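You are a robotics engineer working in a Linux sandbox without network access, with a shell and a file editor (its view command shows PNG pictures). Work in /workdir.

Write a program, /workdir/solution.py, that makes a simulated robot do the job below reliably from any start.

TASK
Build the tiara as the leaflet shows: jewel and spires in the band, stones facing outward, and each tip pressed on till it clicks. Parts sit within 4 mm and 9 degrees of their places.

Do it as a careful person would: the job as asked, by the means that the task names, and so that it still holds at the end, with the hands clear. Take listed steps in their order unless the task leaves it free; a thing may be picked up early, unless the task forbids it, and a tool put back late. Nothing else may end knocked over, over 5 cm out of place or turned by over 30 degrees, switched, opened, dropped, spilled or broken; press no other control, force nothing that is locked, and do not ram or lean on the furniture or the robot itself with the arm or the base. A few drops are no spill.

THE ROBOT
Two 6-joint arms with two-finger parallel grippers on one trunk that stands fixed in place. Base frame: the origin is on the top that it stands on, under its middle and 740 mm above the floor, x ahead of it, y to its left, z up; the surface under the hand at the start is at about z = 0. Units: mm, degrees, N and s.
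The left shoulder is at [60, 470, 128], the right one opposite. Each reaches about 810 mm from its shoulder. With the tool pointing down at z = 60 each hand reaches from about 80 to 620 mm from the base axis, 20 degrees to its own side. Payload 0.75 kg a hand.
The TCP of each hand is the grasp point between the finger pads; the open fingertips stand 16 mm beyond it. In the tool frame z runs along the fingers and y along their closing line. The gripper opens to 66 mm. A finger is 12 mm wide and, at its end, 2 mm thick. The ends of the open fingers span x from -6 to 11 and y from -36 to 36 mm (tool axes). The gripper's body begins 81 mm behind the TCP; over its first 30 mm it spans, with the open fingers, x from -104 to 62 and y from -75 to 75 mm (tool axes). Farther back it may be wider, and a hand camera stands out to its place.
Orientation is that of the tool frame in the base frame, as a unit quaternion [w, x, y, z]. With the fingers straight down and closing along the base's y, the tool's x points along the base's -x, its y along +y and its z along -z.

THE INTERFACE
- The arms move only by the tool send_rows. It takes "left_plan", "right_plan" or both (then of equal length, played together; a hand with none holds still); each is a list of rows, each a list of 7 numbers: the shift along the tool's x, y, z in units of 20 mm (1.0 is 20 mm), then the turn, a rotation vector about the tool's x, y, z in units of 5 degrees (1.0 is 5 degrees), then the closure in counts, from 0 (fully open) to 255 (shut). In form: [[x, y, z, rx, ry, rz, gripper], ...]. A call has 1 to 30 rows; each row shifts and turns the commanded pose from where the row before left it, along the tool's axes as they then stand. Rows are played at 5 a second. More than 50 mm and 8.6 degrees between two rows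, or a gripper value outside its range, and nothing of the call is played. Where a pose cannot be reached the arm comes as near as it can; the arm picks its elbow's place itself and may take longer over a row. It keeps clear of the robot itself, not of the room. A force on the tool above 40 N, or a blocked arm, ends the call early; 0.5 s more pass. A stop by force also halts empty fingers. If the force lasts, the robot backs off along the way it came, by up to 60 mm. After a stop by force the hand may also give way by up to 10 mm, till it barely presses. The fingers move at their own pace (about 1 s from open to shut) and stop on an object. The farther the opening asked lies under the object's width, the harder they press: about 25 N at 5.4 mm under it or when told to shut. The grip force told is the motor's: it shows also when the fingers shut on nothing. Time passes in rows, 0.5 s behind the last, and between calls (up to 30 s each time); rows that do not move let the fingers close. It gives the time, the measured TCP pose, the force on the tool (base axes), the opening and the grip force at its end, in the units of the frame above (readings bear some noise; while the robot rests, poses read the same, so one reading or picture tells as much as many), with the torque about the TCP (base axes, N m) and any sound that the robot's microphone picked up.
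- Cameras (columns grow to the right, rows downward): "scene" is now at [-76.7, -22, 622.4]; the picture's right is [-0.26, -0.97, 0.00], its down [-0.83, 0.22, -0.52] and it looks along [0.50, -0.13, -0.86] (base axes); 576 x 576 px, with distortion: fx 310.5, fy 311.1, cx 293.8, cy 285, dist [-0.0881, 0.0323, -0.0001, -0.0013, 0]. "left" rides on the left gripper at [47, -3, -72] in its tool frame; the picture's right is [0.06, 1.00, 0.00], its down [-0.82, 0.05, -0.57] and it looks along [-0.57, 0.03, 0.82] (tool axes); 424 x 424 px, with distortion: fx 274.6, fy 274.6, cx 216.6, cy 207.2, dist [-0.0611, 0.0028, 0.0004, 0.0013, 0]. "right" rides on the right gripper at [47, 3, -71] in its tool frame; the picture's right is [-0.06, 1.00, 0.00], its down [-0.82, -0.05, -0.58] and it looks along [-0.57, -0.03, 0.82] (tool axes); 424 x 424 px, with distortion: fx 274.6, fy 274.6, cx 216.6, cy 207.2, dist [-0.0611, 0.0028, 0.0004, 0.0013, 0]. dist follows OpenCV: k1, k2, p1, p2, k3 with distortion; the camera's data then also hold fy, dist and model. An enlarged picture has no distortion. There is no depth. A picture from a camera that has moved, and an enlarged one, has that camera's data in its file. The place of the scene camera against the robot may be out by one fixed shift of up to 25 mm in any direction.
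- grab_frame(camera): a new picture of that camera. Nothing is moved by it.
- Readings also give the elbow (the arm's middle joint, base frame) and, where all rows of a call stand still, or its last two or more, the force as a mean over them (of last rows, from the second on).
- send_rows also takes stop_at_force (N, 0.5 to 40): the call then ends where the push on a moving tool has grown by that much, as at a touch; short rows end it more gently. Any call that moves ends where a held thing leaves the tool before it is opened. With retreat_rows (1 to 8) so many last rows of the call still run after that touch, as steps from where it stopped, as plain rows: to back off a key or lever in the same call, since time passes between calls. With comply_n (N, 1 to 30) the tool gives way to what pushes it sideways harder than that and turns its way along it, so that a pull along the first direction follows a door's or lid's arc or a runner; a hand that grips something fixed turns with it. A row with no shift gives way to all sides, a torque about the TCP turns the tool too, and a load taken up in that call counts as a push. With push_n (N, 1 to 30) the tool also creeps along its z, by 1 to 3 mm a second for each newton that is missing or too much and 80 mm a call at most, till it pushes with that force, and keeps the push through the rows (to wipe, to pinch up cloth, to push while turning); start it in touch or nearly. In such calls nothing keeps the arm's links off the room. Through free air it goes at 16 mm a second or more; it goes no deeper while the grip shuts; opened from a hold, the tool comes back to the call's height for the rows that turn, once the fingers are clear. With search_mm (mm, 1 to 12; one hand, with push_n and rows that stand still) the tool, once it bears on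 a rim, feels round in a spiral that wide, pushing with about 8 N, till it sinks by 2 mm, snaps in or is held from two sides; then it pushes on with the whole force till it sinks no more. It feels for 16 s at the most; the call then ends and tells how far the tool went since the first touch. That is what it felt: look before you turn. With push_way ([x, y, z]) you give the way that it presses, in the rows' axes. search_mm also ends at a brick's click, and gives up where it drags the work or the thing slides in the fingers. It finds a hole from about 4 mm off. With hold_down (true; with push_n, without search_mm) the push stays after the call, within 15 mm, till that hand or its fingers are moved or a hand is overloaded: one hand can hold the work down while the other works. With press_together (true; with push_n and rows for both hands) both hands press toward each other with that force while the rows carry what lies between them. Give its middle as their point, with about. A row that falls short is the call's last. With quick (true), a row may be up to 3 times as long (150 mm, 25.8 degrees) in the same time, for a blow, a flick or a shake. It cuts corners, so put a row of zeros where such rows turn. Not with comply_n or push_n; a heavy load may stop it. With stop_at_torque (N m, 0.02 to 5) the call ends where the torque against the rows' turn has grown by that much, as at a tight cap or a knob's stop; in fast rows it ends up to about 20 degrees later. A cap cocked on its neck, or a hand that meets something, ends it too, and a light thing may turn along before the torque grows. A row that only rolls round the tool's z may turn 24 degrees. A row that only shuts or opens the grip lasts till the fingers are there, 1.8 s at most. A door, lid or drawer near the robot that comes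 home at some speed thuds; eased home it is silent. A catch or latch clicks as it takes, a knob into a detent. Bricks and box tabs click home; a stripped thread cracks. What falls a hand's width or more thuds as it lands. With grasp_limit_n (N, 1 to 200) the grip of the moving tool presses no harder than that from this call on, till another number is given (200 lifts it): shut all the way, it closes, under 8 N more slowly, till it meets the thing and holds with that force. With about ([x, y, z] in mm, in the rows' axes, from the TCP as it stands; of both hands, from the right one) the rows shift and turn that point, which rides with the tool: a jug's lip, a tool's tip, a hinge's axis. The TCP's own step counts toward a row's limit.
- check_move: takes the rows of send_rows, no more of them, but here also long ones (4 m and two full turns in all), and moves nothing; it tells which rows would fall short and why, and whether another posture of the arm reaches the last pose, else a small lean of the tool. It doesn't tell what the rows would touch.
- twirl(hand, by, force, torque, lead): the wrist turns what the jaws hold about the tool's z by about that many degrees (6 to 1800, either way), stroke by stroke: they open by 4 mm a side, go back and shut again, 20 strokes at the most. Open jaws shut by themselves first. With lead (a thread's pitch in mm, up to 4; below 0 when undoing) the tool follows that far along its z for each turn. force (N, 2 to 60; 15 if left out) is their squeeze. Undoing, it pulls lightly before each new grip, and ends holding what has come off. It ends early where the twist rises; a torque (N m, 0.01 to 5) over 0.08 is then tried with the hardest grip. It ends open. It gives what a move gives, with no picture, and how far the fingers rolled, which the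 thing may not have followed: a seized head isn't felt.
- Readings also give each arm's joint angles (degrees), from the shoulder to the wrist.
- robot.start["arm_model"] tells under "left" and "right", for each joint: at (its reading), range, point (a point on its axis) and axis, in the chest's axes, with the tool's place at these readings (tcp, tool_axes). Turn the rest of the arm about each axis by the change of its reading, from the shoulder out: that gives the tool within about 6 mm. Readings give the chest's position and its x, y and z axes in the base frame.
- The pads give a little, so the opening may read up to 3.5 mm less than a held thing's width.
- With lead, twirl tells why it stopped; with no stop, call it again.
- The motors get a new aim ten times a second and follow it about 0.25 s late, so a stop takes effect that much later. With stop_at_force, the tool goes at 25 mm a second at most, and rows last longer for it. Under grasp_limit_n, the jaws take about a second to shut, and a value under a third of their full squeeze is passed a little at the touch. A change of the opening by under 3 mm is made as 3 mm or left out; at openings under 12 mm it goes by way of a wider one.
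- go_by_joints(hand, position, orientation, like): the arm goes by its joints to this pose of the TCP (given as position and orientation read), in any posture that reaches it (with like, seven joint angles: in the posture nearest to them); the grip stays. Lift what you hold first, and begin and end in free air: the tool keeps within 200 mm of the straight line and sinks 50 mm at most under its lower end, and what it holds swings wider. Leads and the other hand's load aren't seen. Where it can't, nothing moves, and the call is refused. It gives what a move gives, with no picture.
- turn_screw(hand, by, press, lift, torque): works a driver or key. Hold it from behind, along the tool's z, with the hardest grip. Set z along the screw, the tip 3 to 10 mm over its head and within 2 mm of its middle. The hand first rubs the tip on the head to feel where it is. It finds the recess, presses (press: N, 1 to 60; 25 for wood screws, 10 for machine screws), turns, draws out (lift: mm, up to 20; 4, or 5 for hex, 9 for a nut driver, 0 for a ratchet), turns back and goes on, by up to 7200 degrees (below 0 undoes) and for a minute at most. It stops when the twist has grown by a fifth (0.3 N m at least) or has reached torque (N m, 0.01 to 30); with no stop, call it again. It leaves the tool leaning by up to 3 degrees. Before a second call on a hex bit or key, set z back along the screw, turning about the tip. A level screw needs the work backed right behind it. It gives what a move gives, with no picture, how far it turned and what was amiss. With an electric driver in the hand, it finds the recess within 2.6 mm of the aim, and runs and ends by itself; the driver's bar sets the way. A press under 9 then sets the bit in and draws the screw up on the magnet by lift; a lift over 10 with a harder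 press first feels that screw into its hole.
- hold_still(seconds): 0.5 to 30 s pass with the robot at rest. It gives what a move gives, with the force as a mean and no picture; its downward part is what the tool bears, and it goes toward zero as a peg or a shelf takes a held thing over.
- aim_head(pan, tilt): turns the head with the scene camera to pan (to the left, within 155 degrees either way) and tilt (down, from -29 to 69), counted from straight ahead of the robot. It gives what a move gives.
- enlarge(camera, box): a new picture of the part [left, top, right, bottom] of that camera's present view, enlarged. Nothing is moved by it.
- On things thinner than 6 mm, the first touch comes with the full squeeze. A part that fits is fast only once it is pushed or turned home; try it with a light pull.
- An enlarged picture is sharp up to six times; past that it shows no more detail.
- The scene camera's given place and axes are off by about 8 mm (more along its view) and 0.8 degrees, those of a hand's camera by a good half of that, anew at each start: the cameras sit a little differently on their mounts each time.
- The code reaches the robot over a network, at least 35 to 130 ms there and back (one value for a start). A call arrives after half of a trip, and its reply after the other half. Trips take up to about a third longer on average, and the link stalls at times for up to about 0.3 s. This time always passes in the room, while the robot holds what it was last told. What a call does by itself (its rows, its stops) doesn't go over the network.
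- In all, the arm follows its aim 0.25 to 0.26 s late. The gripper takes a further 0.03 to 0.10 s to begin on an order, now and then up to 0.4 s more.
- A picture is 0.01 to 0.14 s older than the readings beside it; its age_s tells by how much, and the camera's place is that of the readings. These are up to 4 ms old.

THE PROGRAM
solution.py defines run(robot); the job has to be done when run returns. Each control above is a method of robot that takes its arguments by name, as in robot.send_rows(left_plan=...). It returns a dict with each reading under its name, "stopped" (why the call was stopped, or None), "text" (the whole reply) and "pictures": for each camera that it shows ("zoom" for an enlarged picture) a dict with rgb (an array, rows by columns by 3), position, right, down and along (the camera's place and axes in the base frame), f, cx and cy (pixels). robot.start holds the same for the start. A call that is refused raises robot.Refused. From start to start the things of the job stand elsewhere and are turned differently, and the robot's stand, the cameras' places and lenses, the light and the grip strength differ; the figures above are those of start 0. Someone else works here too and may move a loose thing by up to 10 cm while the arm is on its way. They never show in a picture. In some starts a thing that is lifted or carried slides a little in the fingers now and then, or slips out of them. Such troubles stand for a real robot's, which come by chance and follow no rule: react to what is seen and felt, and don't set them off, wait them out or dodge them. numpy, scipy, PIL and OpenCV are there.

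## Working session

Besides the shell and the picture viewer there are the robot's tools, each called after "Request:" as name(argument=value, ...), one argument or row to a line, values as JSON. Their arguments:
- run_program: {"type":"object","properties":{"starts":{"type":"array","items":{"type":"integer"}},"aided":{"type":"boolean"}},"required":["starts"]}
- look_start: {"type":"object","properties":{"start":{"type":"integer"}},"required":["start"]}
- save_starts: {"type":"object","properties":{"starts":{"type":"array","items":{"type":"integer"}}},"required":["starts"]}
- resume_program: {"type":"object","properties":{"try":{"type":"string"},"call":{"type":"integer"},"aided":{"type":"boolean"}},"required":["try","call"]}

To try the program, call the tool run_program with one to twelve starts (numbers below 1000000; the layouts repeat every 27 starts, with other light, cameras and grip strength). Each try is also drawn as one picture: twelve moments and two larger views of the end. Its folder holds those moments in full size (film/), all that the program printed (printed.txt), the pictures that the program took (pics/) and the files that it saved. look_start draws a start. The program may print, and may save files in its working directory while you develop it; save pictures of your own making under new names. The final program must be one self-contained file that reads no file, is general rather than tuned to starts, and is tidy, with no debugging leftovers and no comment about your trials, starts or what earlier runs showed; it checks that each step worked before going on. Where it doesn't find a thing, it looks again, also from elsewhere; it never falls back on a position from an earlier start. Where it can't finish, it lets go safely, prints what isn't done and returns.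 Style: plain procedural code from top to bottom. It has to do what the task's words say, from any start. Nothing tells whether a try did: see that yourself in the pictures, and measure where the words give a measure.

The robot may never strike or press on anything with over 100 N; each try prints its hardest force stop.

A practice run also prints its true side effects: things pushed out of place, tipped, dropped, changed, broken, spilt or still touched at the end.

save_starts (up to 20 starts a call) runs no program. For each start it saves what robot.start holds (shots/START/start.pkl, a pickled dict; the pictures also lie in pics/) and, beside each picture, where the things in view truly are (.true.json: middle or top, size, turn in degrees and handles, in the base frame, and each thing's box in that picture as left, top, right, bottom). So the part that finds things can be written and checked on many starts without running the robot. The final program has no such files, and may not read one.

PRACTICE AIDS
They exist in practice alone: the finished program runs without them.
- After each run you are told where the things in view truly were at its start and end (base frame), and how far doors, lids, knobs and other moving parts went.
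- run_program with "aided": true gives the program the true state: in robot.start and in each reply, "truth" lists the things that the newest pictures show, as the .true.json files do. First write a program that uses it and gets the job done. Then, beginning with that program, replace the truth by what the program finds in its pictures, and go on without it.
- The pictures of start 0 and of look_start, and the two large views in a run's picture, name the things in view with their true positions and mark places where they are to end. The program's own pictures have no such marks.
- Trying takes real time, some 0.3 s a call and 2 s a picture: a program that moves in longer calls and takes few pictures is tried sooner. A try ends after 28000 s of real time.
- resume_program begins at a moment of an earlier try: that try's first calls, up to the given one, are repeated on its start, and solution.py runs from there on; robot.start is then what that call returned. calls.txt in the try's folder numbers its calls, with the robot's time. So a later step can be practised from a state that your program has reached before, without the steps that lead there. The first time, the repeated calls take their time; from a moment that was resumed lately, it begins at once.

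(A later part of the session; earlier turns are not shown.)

```bash
cd /workdir; cat src/50_room.py src/55_find.py
```

```text
# ---------------------------------------------------------------- the room, and keeping clear of it
LEAFLET_SLOPE = 0.5

def straight_edge(along, across):
    """The line across = a + b * along that most of the samples lie on, and those samples."""
    pairs = np.random.default_rng(0).integers(len(along), size=(200, 2)).T
    slopes = (across[pairs[0]] - across[pairs[1]]) / (along[pairs[0]] - along[pairs[1]] + 0.01)
    on_line = np.abs(across[pairs[0], None] + slopes[:, None] * (along - along[pairs[0], None]) - across) < 3
    on_line = on_line[np.argmax(on_line.sum(1) * (np.abs(slopes) < 0.25))]
    return np.polyfit(along[on_line], across[on_line], 1)[::-1], along[on_line]


def find_room(cell):
    """Finds the fixed things: the robot's feet, the leaflet behind and the wall on the right."""
    view = look(cell, None)
    blue = hue_maps(view)[0]
    far = cell.mats[BAND_MAT][0, 3] + 125
    paper, points = top_view(view, blue, 0, (far, far + 260), (-480, 200), 2)
    paper = paper > 0.22
    ahead = np.cumsum(paper, 0)
    foot = paper[:-20] & (ahead[20:] - ahead[:-20] > 16)
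    columns = foot.any(0)
    if columns.sum() < 80:
        return False
    (x, slope), ys = straight_edge(points[0, columns, 1], points[foot.argmax(0)[columns], 0, 0])
    leaflet = [(x + slope * y + back, y, z) for y in (ys.min() - 12, 900)
               for back, z in ((-4, 0), (LEAFLET_SLOPE * 300 - 4, 300), (500, 300), (500, 0))]
    plaster, points = top_view(view, blue, 0, (220, 520), (-760, -540), 2)
    plaster, points = plaster[:, ::-1] > 0.17, points[:, ::-1]
    beside = np.cumsum(plaster, 1)
    foot = plaster[:, :-12] & (beside[:, 12:] - beside[:, :-12] > 10)
    rows = foot.any(1)
    (y, slant), _ = straight_edge(points[rows, 0, 0], points[0, foot.argmax(1)[rows], 1]) if rows.sum() > 50 \
        else ((-760, 0), None)
    wall = [(x, y + slant * x + back, z) for x in (-400, 900) for back in (4, -300) for z in (0, 900)]
    note('room', 'leaflet x %.0f slope %.2f y %.0f..%.0f' % (x, slope, ys.min(), ys.max()), 'wall %.0f %.2f' % (y, slant))  #DBG
    feet = [carry(pose(arm.links[0][:3, 3] * [1, 1, 0]), lathed([(radius, 0), (radius, height)], 24))
            for arm in cell.arms for radius, height in ((119, 70), (60, 160))]
    pole = [lathed([(62, 0), (62, 30), (40, 60)], 8), lathed([(40, 0), (40, 700)], 8)]
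    other_kit = carry(cell.mats[SPIRE_MAT], box((-130, 330), (112, 500), (-8, 20)))
    cell.walls = [convex(corners) for corners in [leaflet, wall, other_kit, *feet, *pole]]
    return True


def lay_out_mats(cell):
    """Puts the mats, with their holders and pegs and what stands in them, where the filter has them."""
    mats = [carry(mat, box((-x - 4, x + 4), (-y - 4, y + 4), (-30, 0)))
            for mat, (x, y) in zip(cell.mats, MAT_HALF_SIZES)]
    cell.floors = [convex(corners) for corners in [box((-900, 900), (-900, 900), (-300, 0)), *mats]]
    places = [cell.mats[SPIRE_MAT] @ holder for holder in HOLDERS] + [cell.mats[TIP_MAT] @ peg for peg in PEGS]
    for fixture, place in zip(cell.fixtures, places):
        put(cell, fixture, place)


def put(cell, part, at):
    """Notes the part's new pose, and with it the poses of all that sits on the part."""
    for guest in cell.parts:
        if guest.host is part:
            put(cell, guest, at @ inverse(part.pose) @ guest.pose)
    part.pose = at


def ground(cell, points):
    """The height of the mat or the table under the points."""
    below = np.asarray(points) * [1, 1, 0] - 10 * Z
    return MAT_TOP * np.any([distance_to(mat, below) < 0 for mat in cell.floors[1:]], axis=0)


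def limbs(arm, q=None, opening=None):
    """The arm's moving parts, as things."""
    frames = chain(arm.bent_links, arm.q if q is None else q)
    q = arm.q if q is None else q
    jaws = [frames[-1] @ np.diag([1, side, 1, 1]) @ pose(Y * (arm.opening if opening is None else opening) / 2)
            for side in (1, -1)]
    return [thing('finger', jaw, form) for form in (FINGER_TIP, FINGER_ROOT) for jaw in jaws] + [
        thing('hand', frames[-1], HAND), thing('forearm', frames[2] @ pose(turn=Y * q[2]), FOREARM),
        thing('upper arm', frames[1] @ pose(turn=Y * q[1]), UPPER_ARM)]


def cloud_of(things):
    return np.vstack([np.zeros((0, 3))] + [carry(each.pose, each.shape.cloud) for each in things])


def with_guests(cell, part):
    return [part] + [each for guest in cell.parts if guest.host is part for each in with_guests(cell, guest)]


def others_than(cell, *parts):
    """All that stands about, but for these parts and what sits on them."""
    but = [id(each) for part in parts if part for each in with_guests(cell, part)]
    return [each for each in cell.fixtures + cell.parts if id(each) not in but]


def other_arm(cell, arm):
    return cell.left if arm is cell.right else cell.right


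def obstacles(cell, arm):
    """Points on all that stands about, and on the other arm."""
    return cloud_of(others_than(cell, arm.load) + limbs(other_arm(cell, arm)))


def distance_from(things, cloud, limit=25.0):
    """How near the points come to the things, up to the limit."""
    for each in things:
        local = carry(inverse(each.pose), cloud)
        local = local[(np.abs(local - each.shape.middle) < each.shape.half + max(limit, 0)).all(1)]
        if len(local):
            limit = min(limit, *(distance_to(solid, local).min() for solid in each.shape.solids))
    return limit


def clearance(cell, moving, cloud, limit=25.0):
    """How near the moving things come to the points or to the room, up to the limit."""
    points = cloud_of(moving)
    for solid in cell.floors + cell.walls:
        limit = min(limit, distance_to(solid, points).min())
    return distance_from(moving, cloud, limit) if limit > 0 else limit


def joint_room(arm, q):
    """How many degrees the joints are from their limits, from a stretched elbow and from a straight wrist."""
    return min(q[1] + 95, 68 - q[1], (q[2] - 24) * 1.5, 168 - q[2], 170 - abs(q[3]), q[4] - 16, 122 - q[4],
               171 - abs(q[5]))


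# ---------------------------------------------------------------- finding the loose parts

HEAD = 9.0
CLEAR_LIKENESS = {'crystal tip': 0.56, 'pearl tip': 0.35}
RING = np.array([heading(azimuth)[:2] for azimuth in range(0, 360, 20)])
RESTS = [(0, 0), (180, 0)] + [(90, azimuth) for azimuth in range(0, 360, 30)] + [(149, azimuth) for azimuth in range(0, 360, 60)]


def scenery(cell):
    return cell.parts + cell.fixtures


def lowest(part, at=None):
    return carry(part.pose if at is None else at, part.shape.points)[:, 2].min()


def at_rest(cell, name, spot, tilt, azimuth):
    """A tip that rests with its head over the spot, tilted toward the azimuth."""
    tip = thing(name, pose(spot, Z * azimuth) @ pose(turn=Y * tilt) @ pose(-Z * HEAD))
    tip.pose = shifted(tip.pose, Z * (ground(cell, spot) - lowest(tip)))
    return tip


def table_spots(cell, middle, span, grain):
    """A grid of places round the middle at which the head of a loose tip could be."""
    steps, rows = np.arange(-span / 2, span / 2, grain), []
    for step in steps:
        row = middle + step * X + steps[:, None] * Y
        row[:, 2] = ground(cell, row) + 8
        rows.append(row[np.all([distance_to(wall, row) > -4 for wall in cell.walls], axis=0)])
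    return np.vstack(rows)


def on_label(cell, points):
    """Whether the points are seen against the white label of a mat."""
    labels = [mat @ pose((-96.5, half[1] - 51.5, 0)) for mat, half in zip(cell.mats, MAT_HALF_SIZES)]
    x, y, z = np.moveaxis(np.abs([carry(inverse(label), points) for label in labels]), -1, 0)
    return ((x < 10 + z / 2) & (y < 50)).any(0)


def tip_likeness(view, spots, known):
    """For each spot: how much this view shows a crystal there, and a pearl. Not a number where it can't tell."""
    likeness = np.full((len(spots), 2), np.nan, np.float32)
    pixels = project(view, spots)
    radii = 7.3 * view.f / np.linalg.norm(spots - view.pose[:3, 3], axis=1)[:, None]
    seen = np.flatnonzero(in_picture(view, pixels, radii * 1.2))
    seen = seen[~hidden(spots[seen] + 7 * rays(view, pixels[seen]), view.pose[:3, 3], view.limbs + known, 1.0)]
    likeness[seen] = 0
    if len(seen):
        radius = np.median(radii[seen])
        shades = colours(view)
        inside = sample(cv2.GaussianBlur(shades, (0, 0), radius / 2.6), pixels[seen])
        likely, inside = seen[inside.sum(1) > 0.5], inside[inside.sum(1) > 0.5]
        middles, spokes = pixels[likely, None], radii[likely, None] * RING
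        rim, outside = (sample(shades, middles + share * spokes).mean(1) for share in (0.8, 1.5))
        edges = edge_peaks(view, (middles + spokes).reshape(-1, 2), np.tile(RING, (len(likely), 1)),
                           int(radius * 0.16) + 1)[0]
        roundness = edges.max(1).reshape(-1, len(RING)).mean(1)
        pink = np.maximum(inside[:, 0], rim[:, 0] * (rim[:, 0] > 0.3) * inside.sum(1))
        light = sample(view.rgb[..., 1], middles + np.hstack([0.3 * spokes, 0.62 * spokes]))
        smoothness = (light > 0.62 * np.sort(light)[:, -10, None]).mean(1)
        likeness[likely, 0] = pink - outside[:, 0]
        likeness[likely, 1] = (inside[:, 1] - 2 * pink) * roundness * smoothness * (1 - 0.3 * outside[:, 1])
    return likeness


def spot_tips(views, spots, known, least=0.3):
    """The tips that these views show beside the known things, the clearest first, as (likeness, name, spot)."""
    by_view, found = np.array([tip_likeness(view, spots, known) for view in views]), []
    likely = (by_view >= least).any((0, 2))
    by_view, spots = by_view[:, likely], spots[likely]
    while True:
        likeness = np.nansum(by_view, 0) / np.maximum(np.isfinite(by_view).sum(0), 1)
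        if likeness.max(initial=0) < least:
            return found
        best, kind = np.unravel_index(likeness.argmax(), likeness.shape)
        found.append((likeness.max(), TIPS[kind], spots[best]))
        by_view[:, np.linalg.norm(spots[:, :2] - spots[best, :2], axis=1) < 12.5] = 0
        for view, shown in zip(views, by_view):
            sight = unit(spots[best] - view.pose[:3, 3])
            shown[np.linalg.norm(np.cross(spots - spots[best], sight), axis=1) < 9] *= 0


def fit_resting_tip(cell, views, name, spot, known):
    """Tries the ways in which a tip can rest at the spot, and leans the best ones further. Gives the very best."""
    trials = []
    for tilt, azimuth in RESTS:
        tip = at_rest(cell, name, spot, tilt, azimuth)
        spread = freedom(np.eye(4), (1.3, 1.3, 0.5), (1, 1, 14 * (0 < tilt < 180)), tip.pose[:3, 2] * HEAD)
        tip.score = fit(views, tip, known, spread, 0.25)
        trials.append(tip)
    for level in sorted(trials, key=lambda tip: -tip.support)[:3]:
        tip = thing(name, level.pose)
        tip.score = fit(views, tip, known, freedom(tip.pose, (1, 1, 1), (12, 12, 0), tip.pose[:3, 2] * HEAD), 0.25)
        tip.support = min(tip.support * 0.8, tip.support - 15)
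        trials.append(tip)
    trials.sort(key=lambda tip: -tip.support)  #DBG
    if hasattr(trials[0], 'last_fit'): DBG.fits.append(trials[0].last_fit)  #DBG
    note('rests', len(DBG.fits) - 1, name, [(int(np.arccos(np.clip(t.pose[2, 2], -1, 1)) / RAD), int(azimuth_of(t.pose[:3, 2])), int(t.support), round(float(t.score), 2)) for t in trials[:5]])  #DBG
    return max(trials, key=lambda tip: tip.support)


def refit(cell, views, part, spread, slack, least):
    """Fits the part anew, and with it all that sits on it, unless the fit is poorer than least. Tells which."""
    trial = thing(part.name, part.pose)
    part.score = fit(views, trial, [each for each in scenery(cell) if each is not part], spread, slack)
    if part.score >= least:
        put(cell, part, trial.pose)
    return part.score >= least


def likely_places(cell, views, known, height, grain, kernels, count):
    """The spots and azimuths at which the table, seen from above, looks most like a piece of jewellery.

    There is a kernel for each of some even azimuths: the cells that the piece covers, and cells beside it.
    """
    shade, seen = 0, 0
    for view in views:
        colour, points = top_view(view, colours(view).sum(2), height, (0, 600), (-640, 280), grain)
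        inside = in_picture(view, project(view, points), 1)
        inside[inside] = ~hidden(points[inside], view.pose[:3, 3], known + view.limbs, 1.5)
        shade, seen = shade + colour * inside, seen + inside
    for wall in cell.walls:
        seen[distance_to(wall, points) < 10] = 0
    seen[on_label(cell, points)] = 0
    shade = np.where(seen > 0, shade / np.maximum(seen, 1), 0.15).astype(np.float32)
    scores = np.array([cv2.filter2D(shade, -1, covered / covered.sum() - beside / beside.sum())
                       for covered, beside in kernels])
    places = []
    for _ in range(count):
        turn, *where = np.unravel_index(scores.argmax(), scores.shape)
        spot = points[tuple(where)]
        places.append((spot * [1, 1, 0], 360 * turn / len(kernels)))
        note('likely %.2f' % scores.max(), *places[-1])  #DBG
        scores[:, np.linalg.norm(points - spot, axis=2) < 16] = -1
    return places


def find_band(cell, views):
    """Looks for the band where it was, else all over the table by its pale ring. Tells whether it was found."""
    band, best = cell.band, (0.28, None)
    if not band.missing:
        spread = freedom(band.pose, (2, 2, 0.3), (0.2, 0.2, 2))
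        if refit(cell, look_from_all(cell, band.pose[:3, 3] + 15 * Z, 230), band, spread, 0.3, 0.27):
            best = (band.score + 0.02, band.pose)
    if best[0] < 0.36:
        x, y = np.mgrid[-33:34, -33:34] * 3.0
        off_ring, kernels = np.abs(np.hypot(x, y) - 73.5), []
        for azimuth in range(0, 360, 10):
            angle = np.abs(wrap(np.arctan2(y, x) / RAD - azimuth))
            kernels.append(((off_ring < np.where(angle < 93, 5, 3)) & (angle < 146),
                            (off_ring > 11) & (off_ring < 18) | (off_ring < 5) & (angle > 152)))
        (middle, turn), before = likely_places(cell, views, [], 18, 3, kernels, 1)[0], band.pose
        views = look_from_all(cell, middle + 15 * Z, 230)
        for azimuth in turn + np.array([0, -11, 11, -22, 22]):
            feet = ground(cell, carry(pose(middle, Z * azimuth), band.shape.cloud))
            put(cell, band, pose(middle + Z * feet.max() * (1 if feet.mean() > 6 else 0.8), Z * azimuth))
            tilt = 0.3 if np.ptp(feet) == 0 else 3
            for share in (1, 0.3):
                refit(cell, views, band, freedom(band.pose, (3, 3, tilt / 2), (tilt, tilt, 4)) * share, 0.3, 0)
            best = max(best, (band.score, band.pose), key=lambda trial: trial[0])
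        put(cell, band, before if best[1] is None else best[1])
    band.missing = best[1] is None
    return not band.missing


def flat_parts(cell):
    return [part for part in cell.parts if part.name in FLATS]


def free_holders(cell):
    return [each for each in cell.fixtures if each.name == 'holder'
            and not any(part.host is each and not part.missing for part in cell.parts)]


def look_at_part(cell, part):
    return look_from_all(cell, carry(part.pose, part.shape.middle), max(HEIGHTS[part.name] + 20, 64))


def leeway(part, shift, rise=0.2):
    """The ways in which a part that stands in a slot or on a pin may be off."""
    return freedom(part.pose, (shift, shift, rise), (1.5, 1.5, 1.5), part.pose[:3, 2] * 7)


def turn_to_stones(cell, views, part):
    """Turns the noted pose of a spire round if the pictures show its stones on the other face."""
    vote = 0
    for view in views:
        eye = view.pose[:3, 3]
        squareness = unit(eye - carry(part.pose, part.shape.middle)) @ part.pose[:3, 0]
        heights = np.linspace(18, HEIGHTS[part.name] - 10, 16)[:, None]
        points = carry(part.pose, heights * Z + 3 * np.sign(squareness) * X)
        pixels = project(view, points)
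        seen = in_picture(view, pixels) & ~hidden(points, eye, others_than(cell, part) + view.limbs, 1)
        if abs(squareness) > 0.3:
            vote += squareness * (sample(colours(view)[..., 0], pixels) - 0.22) @ seen
    note('stones %.1f' % vote)  #DBG
    if vote < 0:
        part.pose = part.pose @ pose(turn=Z * 180)


def find_standing(cell, parts, seats):
    """Looks for these flat parts at these seats, each given as (host, pose), and notes those that it finds."""
    scores, trials = np.zeros((len(parts), len(seats))), {}
    known = others_than(cell, *parts)
    for k, (_, at) in enumerate(seats):
        views = look_from_all(cell, carry(at, Z * 42), 115)
        for name in {part.name for part in parts}:
            trial = trials[name, k] = thing(name, at)
            trial.views = views
            scores[[part.name == name for part in parts], k] = fit(views, trial, known, leeway(trial, 1.3), 0.25)
    for index, k in zip(*linear_sum_assignment(-scores)):
        note('STANDING', parts[index].name, k, '%.2f' % scores[index, k], np.sort(scores[:, k])[-4:])  #DBG
        if scores[index, k] > 0.33:
            part, trial = parts[index], trials[parts[index].name, k]
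            put(cell, part, trial.pose)
            part.host, part.socket, part.missing = seats[k][0], None, False
            turn_to_stones(cell, trial.views, part)


def lying(cell, name, spot, azimuth, stones_up):
    """A flat part that lies with its middle over the spot and its top toward the azimuth."""
    part = thing(name, pose(spot, Z * azimuth) @ pose(turn=Y * 90) @ pose(-Z * HEIGHTS[name] / 2, Z * 180 * stones_up))
    support = min(2.5 * ground(cell, cloud_of([part])).mean(), MAT_TOP)
    part.pose = raised(part.pose, support - lowest(part))
    return part


def lying_leeway(part, shift):
    return freedom(part.pose, (shift * 0.7, shift, shift), np.array([1.5, 2.5, 4]) * shift,
                   part.pose[:3, 2] * HEIGHTS[part.name] / 2)


def find_lying(cell, views, part):
    """Looks all over the table for a flat part that has fallen, and notes where it lies."""
    x, y = np.mgrid[-28:29, -28:29] * 2.0
    known, kernels, best = others_than(cell, part), [], None
    for azimuth in range(0, 360, 8):
        cells = carry(pose(Z * HEIGHTS[part.name] / 2, X * azimuth), np.dstack([0 * x, y, x]))
        distance = np.min([distance_to(solid, cells) for solid in part.shape.solids], axis=0)
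        kernels.append((distance < 0, (distance > 3) & (distance < 8)))
    for spot, azimuth in likely_places(cell, views, known, 7, 2, kernels, 4):
        close = look_from_all(cell, spot + 7 * Z, HEIGHTS[part.name] + 45)
        close += [view for view in views if view.arm and in_picture(view, project(view, spot), 60)][-2:]
        for turn, stones_up in ((0, False), (180, False), (0, True), (180, True)):
            trial = lying(cell, part.name, spot, azimuth + turn, stones_up)
            for shift in (3, 1):
                trial.score = fit(close, trial, known, lying_leeway(trial, shift), 0.3)
            if trial.score > (best.score if best else 0.38):
                best, best.views = trial, close
    if best:
        put(cell, part, best.pose)
        part.host, part.socket, part.missing = None, None, False
        turn_to_stones(cell, best.views, part)
        note('LYING', part.name, '%.2f' % best.score, carry(part.pose, part.shape.middle), part.pose[:3, 2], part.pose[2, 0])  #DBG


def find_flat_parts(cell, views):
    """Checks that the jewel and the spires stand where they were noted, and looks for those that don't."""
    for part in flat_parts(cell):
        part.missing = part.host is None or not refit(cell, look_at_part(cell, part), part, leeway(part, 1.3, 0.6), 0.3, 0.27)
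    missing = [part for part in flat_parts(cell) if part.missing]
    if missing:
        find_standing(cell, missing, [(each, each.pose @ pose(Z * HOLDER_SEAT)) for each in free_holders(cell)])
    for name, socket in INSERTIONS:
        parts = [part for part in missing if part.missing and part.name == name and part.socket in (None, socket)]
        if parts and not built_in(cell, name, socket):
            find_standing(cell, parts[:1], [(cell.band, seat_in(cell, socket))])
    for part in missing:
        if part.missing:
            find_lying(cell, views, part)
    for part in flat_parts(cell):
        if part.host is cell.band and not part.missing:
            part.socket = next((socket for name, socket in INSERTIONS
                                if name == part.name and is_near(part.pose, seat_in(cell, socket), 3.5, 8)), None)


def head_of(tip):
    return carry(tip.pose, Z * HEAD)


def loose_tips(cell):
    return [part for part in cell.parts if part.name in TIPS and part.host is None]


def lack_of(cell, name):
    """How many tips of this kind have not been found."""
    return sum(wanted == name for wanted, _ in PRESSINGS) - sum(part.name == name for part in cell.parts)


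def find_perched_tip(cell, name, spire):
    """Looks whether a tip of this kind sits on the spire's pin, though it is not known to be home."""
    tip = thing(name, raised(seat_on(spire), 3))
    views = look_at_part(cell, tip)
    seen = spot_tips(views, head_of(tip) + np.arange(-3, 4)[:, None] * Z, others_than(cell, spire))
    if seen and seen[0][1] == name and fit(views, tip, scenery(cell), leeway(tip, 1.2, 2), 0.3) > 0.33:
        tip.host = spire
        cell.parts.append(tip)
        note('PERCHED', name, tip.pose[:3, 3] - seat_on(spire)[:3, 3])  #DBG


def find_tips(cell, views):
    """Looks all over the table for as many tips of each kind as are still to go on."""
    cell.parts = [part for part in cell.parts if part.name not in TIPS or part.socket is not None]
    for name, socket in steps_left(cell)[:1]:
        if name in TIPS:
            find_perched_tip(cell, name, built_in(cell, SPIRES[abs(socket)], socket))
    known, spots, found = scenery(cell), table_spots(cell, np.array([290, -190, 0]), 900, 1.5), []
    for group in [[view for view in views if not view.arm]] + [[view] for view in views if view.arm]:
        for likeness, name, spot in spot_tips(group, spots, known):
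            if lack_of(cell, name):
                near = [view for view in views if in_picture(view, project(view, spot), 20)]
                near.sort(key=lambda view: np.linalg.norm(view.pose[:3, 3] - spot))
                tip = fit_resting_tip(cell, near[:2] + near[2:][-1:], name, spot, known)
                merit = likeness * (0.6 + tip.score) * (0.8 if on_label(cell, spot) else 1)
                note('tip %.2f %.2f' % (likeness, merit), name, spot)  #DBG
                if merit > CLEAR_LIKENESS[name] - 0.02 * cell.setbacks:
                    found.append((merit * 0.75 ** sum(np.linalg.norm(spot - dud) < 9 for dud in cell.duds), tip))
    for _, tip in sorted(found, key=lambda each: -each[0]):
        if lack_of(cell, tip.name) and all(np.linalg.norm(head_of(tip) - head_of(each)) > 11 for each in loose_tips(cell)):
            cell.parts.append(tip)


def find_tip_again(cell, tip):
    """Takes a close look at a tip and at its neighbours. Tells whether it is still about where it was."""
    views = look_from_all(cell, head_of(tip), 80)
    tips = loose_tips(cell)
    known = others_than(cell, *tips)
    here = False
    for likeness, name, spot in spot_tips(views, table_spots(cell, head_of(tip), 56, 1.0), known):
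        same = min(tips, key=lambda each: np.linalg.norm(head_of(each) - spot) + 99 * (each.name != name), default=None)
        note('again %.2f' % likeness, name, spot, same and head_of(same))  #DBG
        if same and same.name == name and np.linalg.norm(head_of(same) - spot) < 24:
            seen = fit_resting_tip(cell, views, name, spot, others_than(cell, same))
            if seen.score > 0.25:
                same.pose, here = seen.pose, here or same is tip
                tips = [each for each in tips if each is not same]
    if not here:
        cell.duds.append(head_of(tip))
    return here


def find_again(cell, part, point):
    """Takes a close look at a part, round this point. Tells whether it is still about where it was."""
    if part is cell.band:
        spread = freedom(part.pose, (1, 1, 0.4), (0.4, 0.4, 0.8))
        return refit(cell, look_from_all(cell, point, 110), part, spread, 0.3, 0.3)
    if part.name in TIPS and part.host is None:
        return find_tip_again(cell, part)
    views = look_at_part(cell, part)
    if part.host is None:
        here = all(refit(cell, views, part, lying_leeway(part, shift), 0.25, 0.33) for shift in (1.8, 0.7))
        turn_to_stones(cell, views, part)
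        return here
    if not any(refit(cell, views, part, leeway(part, shift), 0.25, least) for shift, least in ((2, 0.42), (4.5, 0.33))):
        return False
    if part.host.name == 'holder':
        seen = part.pose
        cell.state[3 * SPIRE_MAT:][:2] += 0.7 * (carry(seen, Z * 7) - part.host.pose[:3, 3])[:2]
        use_state(cell, cell.state)
        lay_out_mats(cell)
        part.pose = seen
    return True
```

```bash
cd /workdir; cat src/70_setup.py src/80_work.py
```

```text
# ---------------------------------------------------------------- getting ready

# Views of the mats for each arm: mat, point on it, the tool's azimuth and lean.
SURVEY = {
    'right': [(BAND_MAT, (-40, -90), 180, 0), (BAND_MAT, (-60, 80), 150, -15), (TIP_MAT, (-70, 20), 90, -10),
              (BAND_MAT, (0, -90), -20, -20), (BAND_MAT, (-70, -60), -60, 10), (SPIRE_MAT, (-20, -70), -90, 25),
              (BAND_MAT, (-60, 20), -120, 20)],
    'left': [(SPIRE_MAT, (-40, -70), 180, 0), (SPIRE_MAT, (-60, -20), -150, -15), (SPIRE_MAT, (-70, 60), -90, -10),
             (SPIRE_MAT, (0, 0), 20, -20), (SPIRE_MAT, (-70, -60), 60, 10), (BAND_MAT, (-20, 60), 90, 25),
             (SPIRE_MAT, (-60, 40), 120, 20)]}


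def calibrate_fingers(cell, arm):
    """Updates the filter with where the arm's camera sees its open fingers. Tells whether it saw them well."""
    tool = tool_of(arm)
    corners = np.vstack(FINGER_SECTIONS[:2]) + Y * arm.opening / 2
    fingers = thing('fingers', tool, shape([corners, corners * [1, -1, 1]]))
    views = [look(cell, arm, carry(tool, (0, side * (arm.opening / 2 + 3), 8)), 36) for side in (1, -1)]
    for view in views:
        view.limbs = []
    if fit(views, fingers, [], freedom(tool, (1, 1, 1), (0.2, 0.2, 0.3)), 0.02) < 0.5:
        return False
    miss = carry(inverse(tool) @ fingers.pose, FINGER_END) - FINGER_END
    seen = carry(inverse(arm.mount), FINGER_END)
    rates = np.zeros((3, len(cell.state)))
    rates[:, ERRORS_AT[arm.name]][:, -6:] = -arm.mount[:3, :3] @ np.hstack([np.eye(3), np.cross(np.eye(3), seen).T * RAD])
    gain = cell.covariance @ rates.T @ np.linalg.inv(rates @ cell.covariance @ rates.T + np.eye(3) * 0.12 ** 2)
    cell.covariance = cell.covariance - gain @ rates @ cell.covariance
    use_state(cell, cell.state + gain @ miss)
    return True


def survey(cell, arm):
    """Calibrates an arm and its camera from several views of the mats."""
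    good, fingers_seen = 0, False
    for mat, (x, y), azimuth, lean in SURVEY[arm.name]:
        for aside in (0, -40, 40, -80, 80):
            target = facing(arm, carry(cell.mats[mat], (x, y + aside, 0)), azimuth, lean, 270)
            target[2, 3], target[0, 3] = max(target[2, 3], 160), min(target[0, 3], 330)
            if feasible(cell, arm, target, obstacles(cell, arm), margin=20) is not None:
                travel(cell, arm, target)
                good += calibrate(cell, look(cell, arm))
                fingers_seen = fingers_seen or good >= 4 and calibrate_fingers(cell, arm)
                break
    park(cell, arm)
    if good < 3 or not (fingers_seen or calibrate_fingers(cell, arm)):
        raise Trouble('the %s arm could not be calibrated' % arm.name)


def find_workplace(cell):
    """Finds the mats and the room with the scene camera, turning the head if need be."""
    for aim in (None, (-22, 58), (-12, 52), (-30, 64)):
        if aim:
            cell.robot.aim_head(pan=aim[0], tilt=aim[1])
            cell.scene_given = picture_pose(cell.robot.grab_frame(camera='scene')['pictures']['scene'])
        start_filter(cell)
        if find_mats(cell):
            for mat in range(3):
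                calibrate(cell, look(cell, None, cell.mats[mat][:3, 3], 330))
            if find_room(cell):
                return
    raise Trouble('the mats and the leaflet were not found')


def get_ready(cell):
    """Clears the scene camera's view, finds the mats and the room, and calibrates all three cameras."""
    for arm, y in ((cell.left, 400), (cell.right, -410)):
        path = [arm.q - [0, 7, 0, 0, 0, 0], joints_for(arm, tool_pose((310, y, 240), 180))]
        follow(cell, arm, path, 32, FULL_OPENING, free=False)
    find_workplace(cell)
    cell.fixtures = [thing('holder', np.eye(4)) for _ in HOLDERS] + [thing('peg', np.eye(4)) for _ in PEGS]
    for arm in cell.arms:
        lay_out_mats(cell)
        cell.parts = [thing(SPIRES[0], holder.pose) for holder in free_holders(cell)]      # stand-ins, to keep clear of
        survey(cell, arm)
        find_room(cell)
    cell.band = thing('band', NOWHERE)
    cell.band.missing = True
    cell.parts = [cell.band] + [thing(name, NOWHERE) for name, _ in INSERTIONS]


# ---------------------------------------------------------------- taking and putting down

def holding(arm):
    return arm.grip == 255 and arm.opening > 1.2


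def come_over(cell, planner):
    """Brings a hand over the part that the planner chooses, and checks the plan from there. Gives the plan."""
    for _ in range(4):
        plan = planner()
        if plan is None:
            return None
        arm, part, grasp = plan.arm, plan.part, plan.grasp
        note('PLAN', part.name, arm.name, 'ease %.1f' % plan.ease, 'opening', grasp.opening, 'lean', [int(np.arccos(-(t @ grasp.tool)[2, 2]) / RAD) for t in (plan.start, plan.goal)], plan.start[:3, 3], plan.goal[:3, 3])  #DBG
        park(cell, other_arm(cell, arm))
        travel(cell, arm, raised(plan.start @ grasp.tool, 30), grasp.opening + 8)
        if not find_again(cell, part, carry(plan.start @ grasp.tool, PAD)):
            raise Trouble('the %s is not where it was' % part.name)
        start = min(alike_poses(part, part.pose), key=lambda at: np.abs(gap_between(at, plan.start)[3:]).max())
        cloud = cloud_of(others_than(cell, part))
        if np.abs(gap_between(start, plan.start)).max() < 14 and \
                best_pose(cell, arm, [start], grasp, cloud, min(plan.ease / 2, 1))[1] is not None:
            part.pose = plan.start = start
            return plan
    raise Trouble('the %s is hard to make out' % part.name)


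def grip(cell, plan):
    """Lowers the open fingers round the part and shuts them."""
    arm, part = plan.arm, plan.part
    target = plan.start @ plan.grasp.tool
    ends = cloud_of(limbs(arm, joints_for(arm, target), plan.grasp.opening)[:2])
    target = raised(target, -np.clip((ends[:, 2] - ground(cell, ends)).min() - 0.3, 0, plan.grasp.sink))
    set_grip(cell, arm, plan.grasp.opening)
    glide(cell, arm, raised(target, 13))
    home_in(cell, arm, raised(target, 13), PAD, 0.9, 3)
    for _ in range(3):
        glide(cell, arm, target, 3, free=False)
        miss = np.linalg.norm(carry(tool_of(arm), PAD) - carry(target, PAD))
        if miss < 1.1:
            break
    state('at grasp', cell, arm, target)  #DBG
    if miss > 3.5:
        raise Trouble('the fingers did not get round the %s' % part.name)
    play(cell, arm, [arm.aim] * 7, 0, grasp_limit_n=plan.grasp.squeeze)
    state('shut', cell, arm, target)  #DBG
    if not holding(arm):
        cell.duds.append(carry(part.pose, part.shape.middle))
        raise Trouble('the fingers missed the %s' % part.name)
    arm.load, arm.hold = part, inverse(target) @ part.pose
    arm.hold[[0, 2], 3] = (inverse(tool_of(arm)) @ part.pose)[[0, 2], 3]
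    arm.taken = Record(host=part.host, pose=part.pose, tool=tool_of(arm))
    part.host = None


def take(cell, plan):
    """Grips the part and lifts it."""
    grip(cell, plan)
    glide(cell, plan.arm, raised(tool_of(plan.arm), 24), 4, free=False)
    follow_load(cell, plan.arm)


def follow_load(cell, arm):
    """Notes where the load has got to."""
    if not holding(arm):
        raise Trouble('the %s slipped out of the fingers' % arm.load.name)
    put(cell, arm.load, tool_of(arm) @ arm.hold)


def release(cell, arm, host, at):
    """Lets go of the load, which stays at this pose on the host, and takes the fingers straight up."""
    part = arm.load
    follow_load(cell, arm)
    set_grip(cell, arm, arm.opening + 8.5)
    top = carry(part.pose, part.shape.points)[:, 2].max()
    arm.load, part.host = None, host
    put(cell, part, at)
    glide(cell, arm, raised(tool_of(arm), max(top + 12 - carry(tool_of(arm), PAD)[2], 12)), free=False)


def put_down(cell, arm, goal):
    """Sets the load down on the table or on a mat."""
    travel(cell, arm, raised(goal, 22) @ inverse(arm.hold))
    follow_load(cell, arm)
    glide(cell, arm, raised(goal, 6) @ inverse(arm.hold))
    glide(cell, arm, raised(goal, -0.5) @ inverse(arm.hold), 2, free=False)
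    state('put down', cell, arm, goal @ inverse(arm.hold))  #DBG
    release(cell, arm, None, goal)


def lay_out(cell, part):
    """Takes a loose part to a handy place."""
    DBG.tag = 'lay out'  #DBG
    plan = come_over(cell, lambda: (plan_laying_out if part.name in TIPS else plan_laying_flat)(cell, part))
    if plan is None:
        raise OutOfReach('a %s lies where it cannot be gripped' % part.name)
    take(cell, plan)
    put_down(cell, plan.arm, plan.goal)
    part.laid_out = True


# ---------------------------------------------------------------- joining

def find_in_hand(cell, arm, views, guesses):
    """Notes how the load sits in the fingers. Each guess is how far it has slid down, and a share of its leeway."""
    part, tool = arm.load, tool_of(arm)
    turns = (1.5, 4 if part.name in TIPS else 2, 1.5)
    spread = freedom(tool, (1, 0.4, 1), turns, carry(tool, PAD) - part.pose[:3, 3])
    trials = [thing(part.name, raised(part.pose, -drop)) for drop, _ in guesses]
    scores = [fit(views, trial, others_than(cell, part), spread * share, 0.04) - share / 100 - drop / 300
              for trial, (drop, share) in zip(trials, guesses)]
    if max(scores) < 0.3:
        raise Trouble('the %s is not held as it was' % part.name)
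    part.pose = trials[np.argmax(scores)].pose
    arm.hold = inverse(tool) @ part.pose


def line_up(cell, arm, host, place, entry):
    """Holds the load just over its place on the host, going by pictures of both. Gives the tool's pose at that place.

    The place is given in the host's frame; entry is how far above it the load first meets the host.
    """
    goal = host.pose @ place @ inverse(arm.hold)
    if np.abs(gap_between(tool_of(arm), raised(goal, entry + 8))).max() > 8:
        travel(cell, arm, raised(goal, entry + 16))
    glide(cell, arm, raised(goal, entry + 8))
    for turn in range(7):
        follow_load(cell, arm)
        views = look_from_all(cell, carry(host.pose @ place, Z * (entry + 3)), 64)
        spread = leeway(host, 1, 0.4) if host.name in SPIRES else \
            freedom(host.pose, (1.2, 1.2, 0.2), (0.05, 0.05, 0.6)) * (0.4 if turn else 1)
        if not refit(cell, views, host, spread, 0.3, 0.3):
            raise Trouble('the %s is not where it was' % host.name)
        for view in views:
            view.pose = view.pose @ pose((*-view.slip, 0))
        find_in_hand(cell, arm, views, [(0, 0.4), (0, 1.5), (4, 2)] if turn else [(0, 1), (0, 3), (4, 2), (9, 2)])
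        goal = host.pose @ place @ inverse(arm.hold)
        miss, tilt = short_of(arm, goal), np.linalg.norm(gap_between(tool_of(arm), goal)[3:])
        note('line up', turn, miss, 'tilt %.1f' % tilt)  #DBG
        if turn and miss[2] < entry + 5.5 and np.hypot(*miss[:2]) < 0.6 + turn / 10 and tilt < 2 + turn / 2:
            break
        if np.hypot(*miss[:2]) + tilt / 3 < 4.5:
            glide(cell, arm, raised(goal, entry + 3.5))
            home_in(cell, arm, raised(goal, entry + 3.5), arm.hold[:3, 3], 0.5, 4)
        elif best_pose(cell, arm, [goal], Record(tool=np.eye(4), opening=arm.opening),
                       obstacles(cell, arm), -0.9)[1] is None:
            raise Trouble('the %s has slid too far in the fingers' % arm.load.name)
        else:
            glide(cell, arm, raised(goal, entry + 8))
    return goal


def short_of(arm, goal):
    """Where the foot of the load is, against where it would be with the tool at the goal."""
    return carry(tool_of(arm), arm.hold[:3, 3]) - carry(goal, arm.hold[:3, 3])


def insert(cell, arm, host, place, entry):
    """Slides the tab of the load into a slot of the host and lets go."""
    for _ in range(5):
        goal = line_up(cell, arm, host, place, entry)
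        glide(cell, arm, raised(goal, entry - 6), 2, free=False)
        state('entered', cell, arm, goal)  #DBG
        if short_of(arm, goal)[2] < entry - 2:
            for push, gap in ((0, 1.3), (5, 1.3), (10, 3)):
                glide(cell, arm, raised(goal, -1.2), 2, free=False, push=push)
                state('down %d' % push, cell, arm, goal)  #DBG
                if short_of(arm, goal)[2] < gap:
                    release(cell, arm, host, host.pose @ place)
                    return
        glide(cell, arm, raised(goal, entry + 10), 3, free=False)
    raise Trouble('the %s does not go into its slot' % arm.load.name)


def put_in_holder(cell, arm, at):
    """Stands the load in the free holder that is at this pose, either way round."""
    holder = min(free_holders(cell), key=lambda each: np.linalg.norm(each.pose[:3, 3] - at[:3, 3]))
    place = pose(Z * HOLDER_SEAT, Z * 180 * (holder.pose[:3, 0] @ at[:3, 0] < 0))
    insert(cell, arm, holder, place, HOLDER_TOP - HOLDER_SEAT)


def press(cell, arm, goal, on_pin):
    """Sets the tip on the pin and presses it down, ever harder, till it clicks. Tells whether it is home."""
    cell.sounds, aside, height = '', np.zeros(3), min(PIN - 0.8, short_of(arm, goal)[2])
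    for push in (0, *range(0, 45, 4)):
        glide(cell, arm, shifted(goal, aside + Z * height), 2, free=False, push=push)
        miss = short_of(arm, goal)
        note('press', '%.1f' % height, push, miss, 'F', arm.force, 'w', arm.opening)  #DBG
        if 'snap' in cell.sounds or 'click' in cell.sounds:
            return True
        if np.hypot(*miss[:2]) > 4 or miss[2] < -1.5 or not on_pin and push >= 20 and miss[2] > PIN - 1.2:
            return False
        height = min(height, miss[2] - 1.2)
        aside[:2] = np.clip(aside[:2] - 0.5 * miss[:2], -2.5, 2.5)
    return on_pin and miss[2] < 1.2


def comes_along(cell, arm, spire, goal):
    """Lifts the tip a little, and tells whether the spire hangs on it."""
    tip, stood = arm.load, spire.pose
    rise = PIN + 4 - max(short_of(arm, goal)[2], 0)
    glide(cell, arm, raised(goal, PIN + 4), 2, free=False)
    follow_load(cell, arm)
    views = look_from_all(cell, tip.pose[:3, 3] - 15 * Z, 80)
    hanging, standing = thing(spire.name, raised(stood, rise)), thing(spire.name, stood)
    for trial, play_up in ((hanging, 1.5), (standing, 0.4)):
        fit(views, trial, others_than(cell, spire), freedom(stood, (1, 1, play_up), (2.5, 2.5, 1.5), Z * 7), 0.3)
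    note('PULL', hanging.support, standing.support, hanging.pose[2, 3] - stood[2, 3])  #DBG
    return hanging.support > standing.support and hanging.pose[2, 3] > stood[2, 3] + 2.5


def press_on(cell, arm, spire, place, on_pin):
    """Presses the tip in the hand onto the spire's pin and lets go. Tells whether it is home."""
    goal = spire.pose @ place @ inverse(arm.hold)
    for _ in range(6):
        if not on_pin:
            goal = line_up(cell, arm, spire, place, PIN)
        home = press(cell, arm, goal, on_pin)
        if home or on_pin:
            glide(cell, arm, raised(goal, np.clip(short_of(arm, goal)[2], -1, PIN)), 3, free=False)
            release(cell, arm, spire, spire.pose @ place)
            return home
        on_pin = comes_along(cell, arm, spire, goal)
    raise Trouble('the %s does not go onto its pin' % arm.load.name)


def sits_well(cell, part):
    """Whether the pictures show the part at the pose noted for it."""
    before = part.pose
    seen = refit(cell, look_at_part(cell, part), part, leeway(part, 1, 1.2), 0.3, 0.3)
    note('SITS', seen, gap_between(before, part.pose))  #DBG
    return seen and is_near(before, part.pose, 3.5, 7)


def stand_up(cell, part):
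    """Puts a flat part that has fallen into a free holder, or else lays it down where that can be done."""
    DBG.tag = 'stand up'  #DBG
    plan = come_over(cell, lambda: plan_standing_up(cell, part))
    if plan is None:
        lay_out(cell, part)
    else:
        take(cell, plan)
        put_in_holder(cell, plan.arm, plan.goal)


def build_in(cell, name, socket):
    """Puts a jewel or a spire of this kind into this socket of the band."""
    for _ in range(4):
        DBG.tag = '%s %s' % (name, socket)  #DBG
        plan = come_over(cell, lambda: plan_insertion(cell, name, socket))
        fallen = [part for part in loose(cell, name) if part.host is None]
        if plan:
            take(cell, plan)
            insert(cell, plan.arm, cell.band, SOCKETS[socket] @ pose(Z * SEAT), SOCKET_TOP - SEAT)
            if not sits_well(cell, plan.part):
                raise Trouble('the %s does not sit in its socket' % name)
            plan.part.socket = socket
            return
        if not fallen:
            break
        stand_up(cell, fallen[0])
    raise OutOfReach('no %s is within reach' % name)


def crown(cell, name, socket):
    """Presses a tip of this kind onto the spire in this socket."""
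    spire = built_in(cell, SPIRES[abs(socket)], socket)
    for _ in range(4):
        perched = [tip for tip in loose(cell, name) if tip.host is spire]
        tips = perched or [tip for tip in loose(cell, name) if tip.host is None]
        if not tips:
            raise OutOfReach('no %s was found' % name)
        tip = max(tips, key=lambda tip: worth(plan_move(cell, tip, [seat_on(spire)])))
        DBG.tag = '%s %s' % (name, socket)  #DBG
        plan = come_over(cell, lambda: plan_move(cell, tip, [seat_on(spire)], 0.3 if perched or tip.laid_out else 2))
        if plan:
            (grip if perched else take)(cell, plan)
            spin = azimuth_of((inverse(spire.pose) @ (plan.start if perched else plan.goal))[:3, 0])
            place = pose(Z * (HEIGHTS[spire.name] - PIN), Z * spin)
            if not press_on(cell, plan.arm, spire, place, bool(perched)):
                raise Trouble('the %s did not click' % name)
            if not sits_well(cell, tip):
                raise Trouble('the %s does not sit on its spire' % name)
            tip.socket = socket
            return
        if not perched:
            lay_out(cell, tip)
    raise OutOfReach('no way was found to put a %s on' % name)
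```

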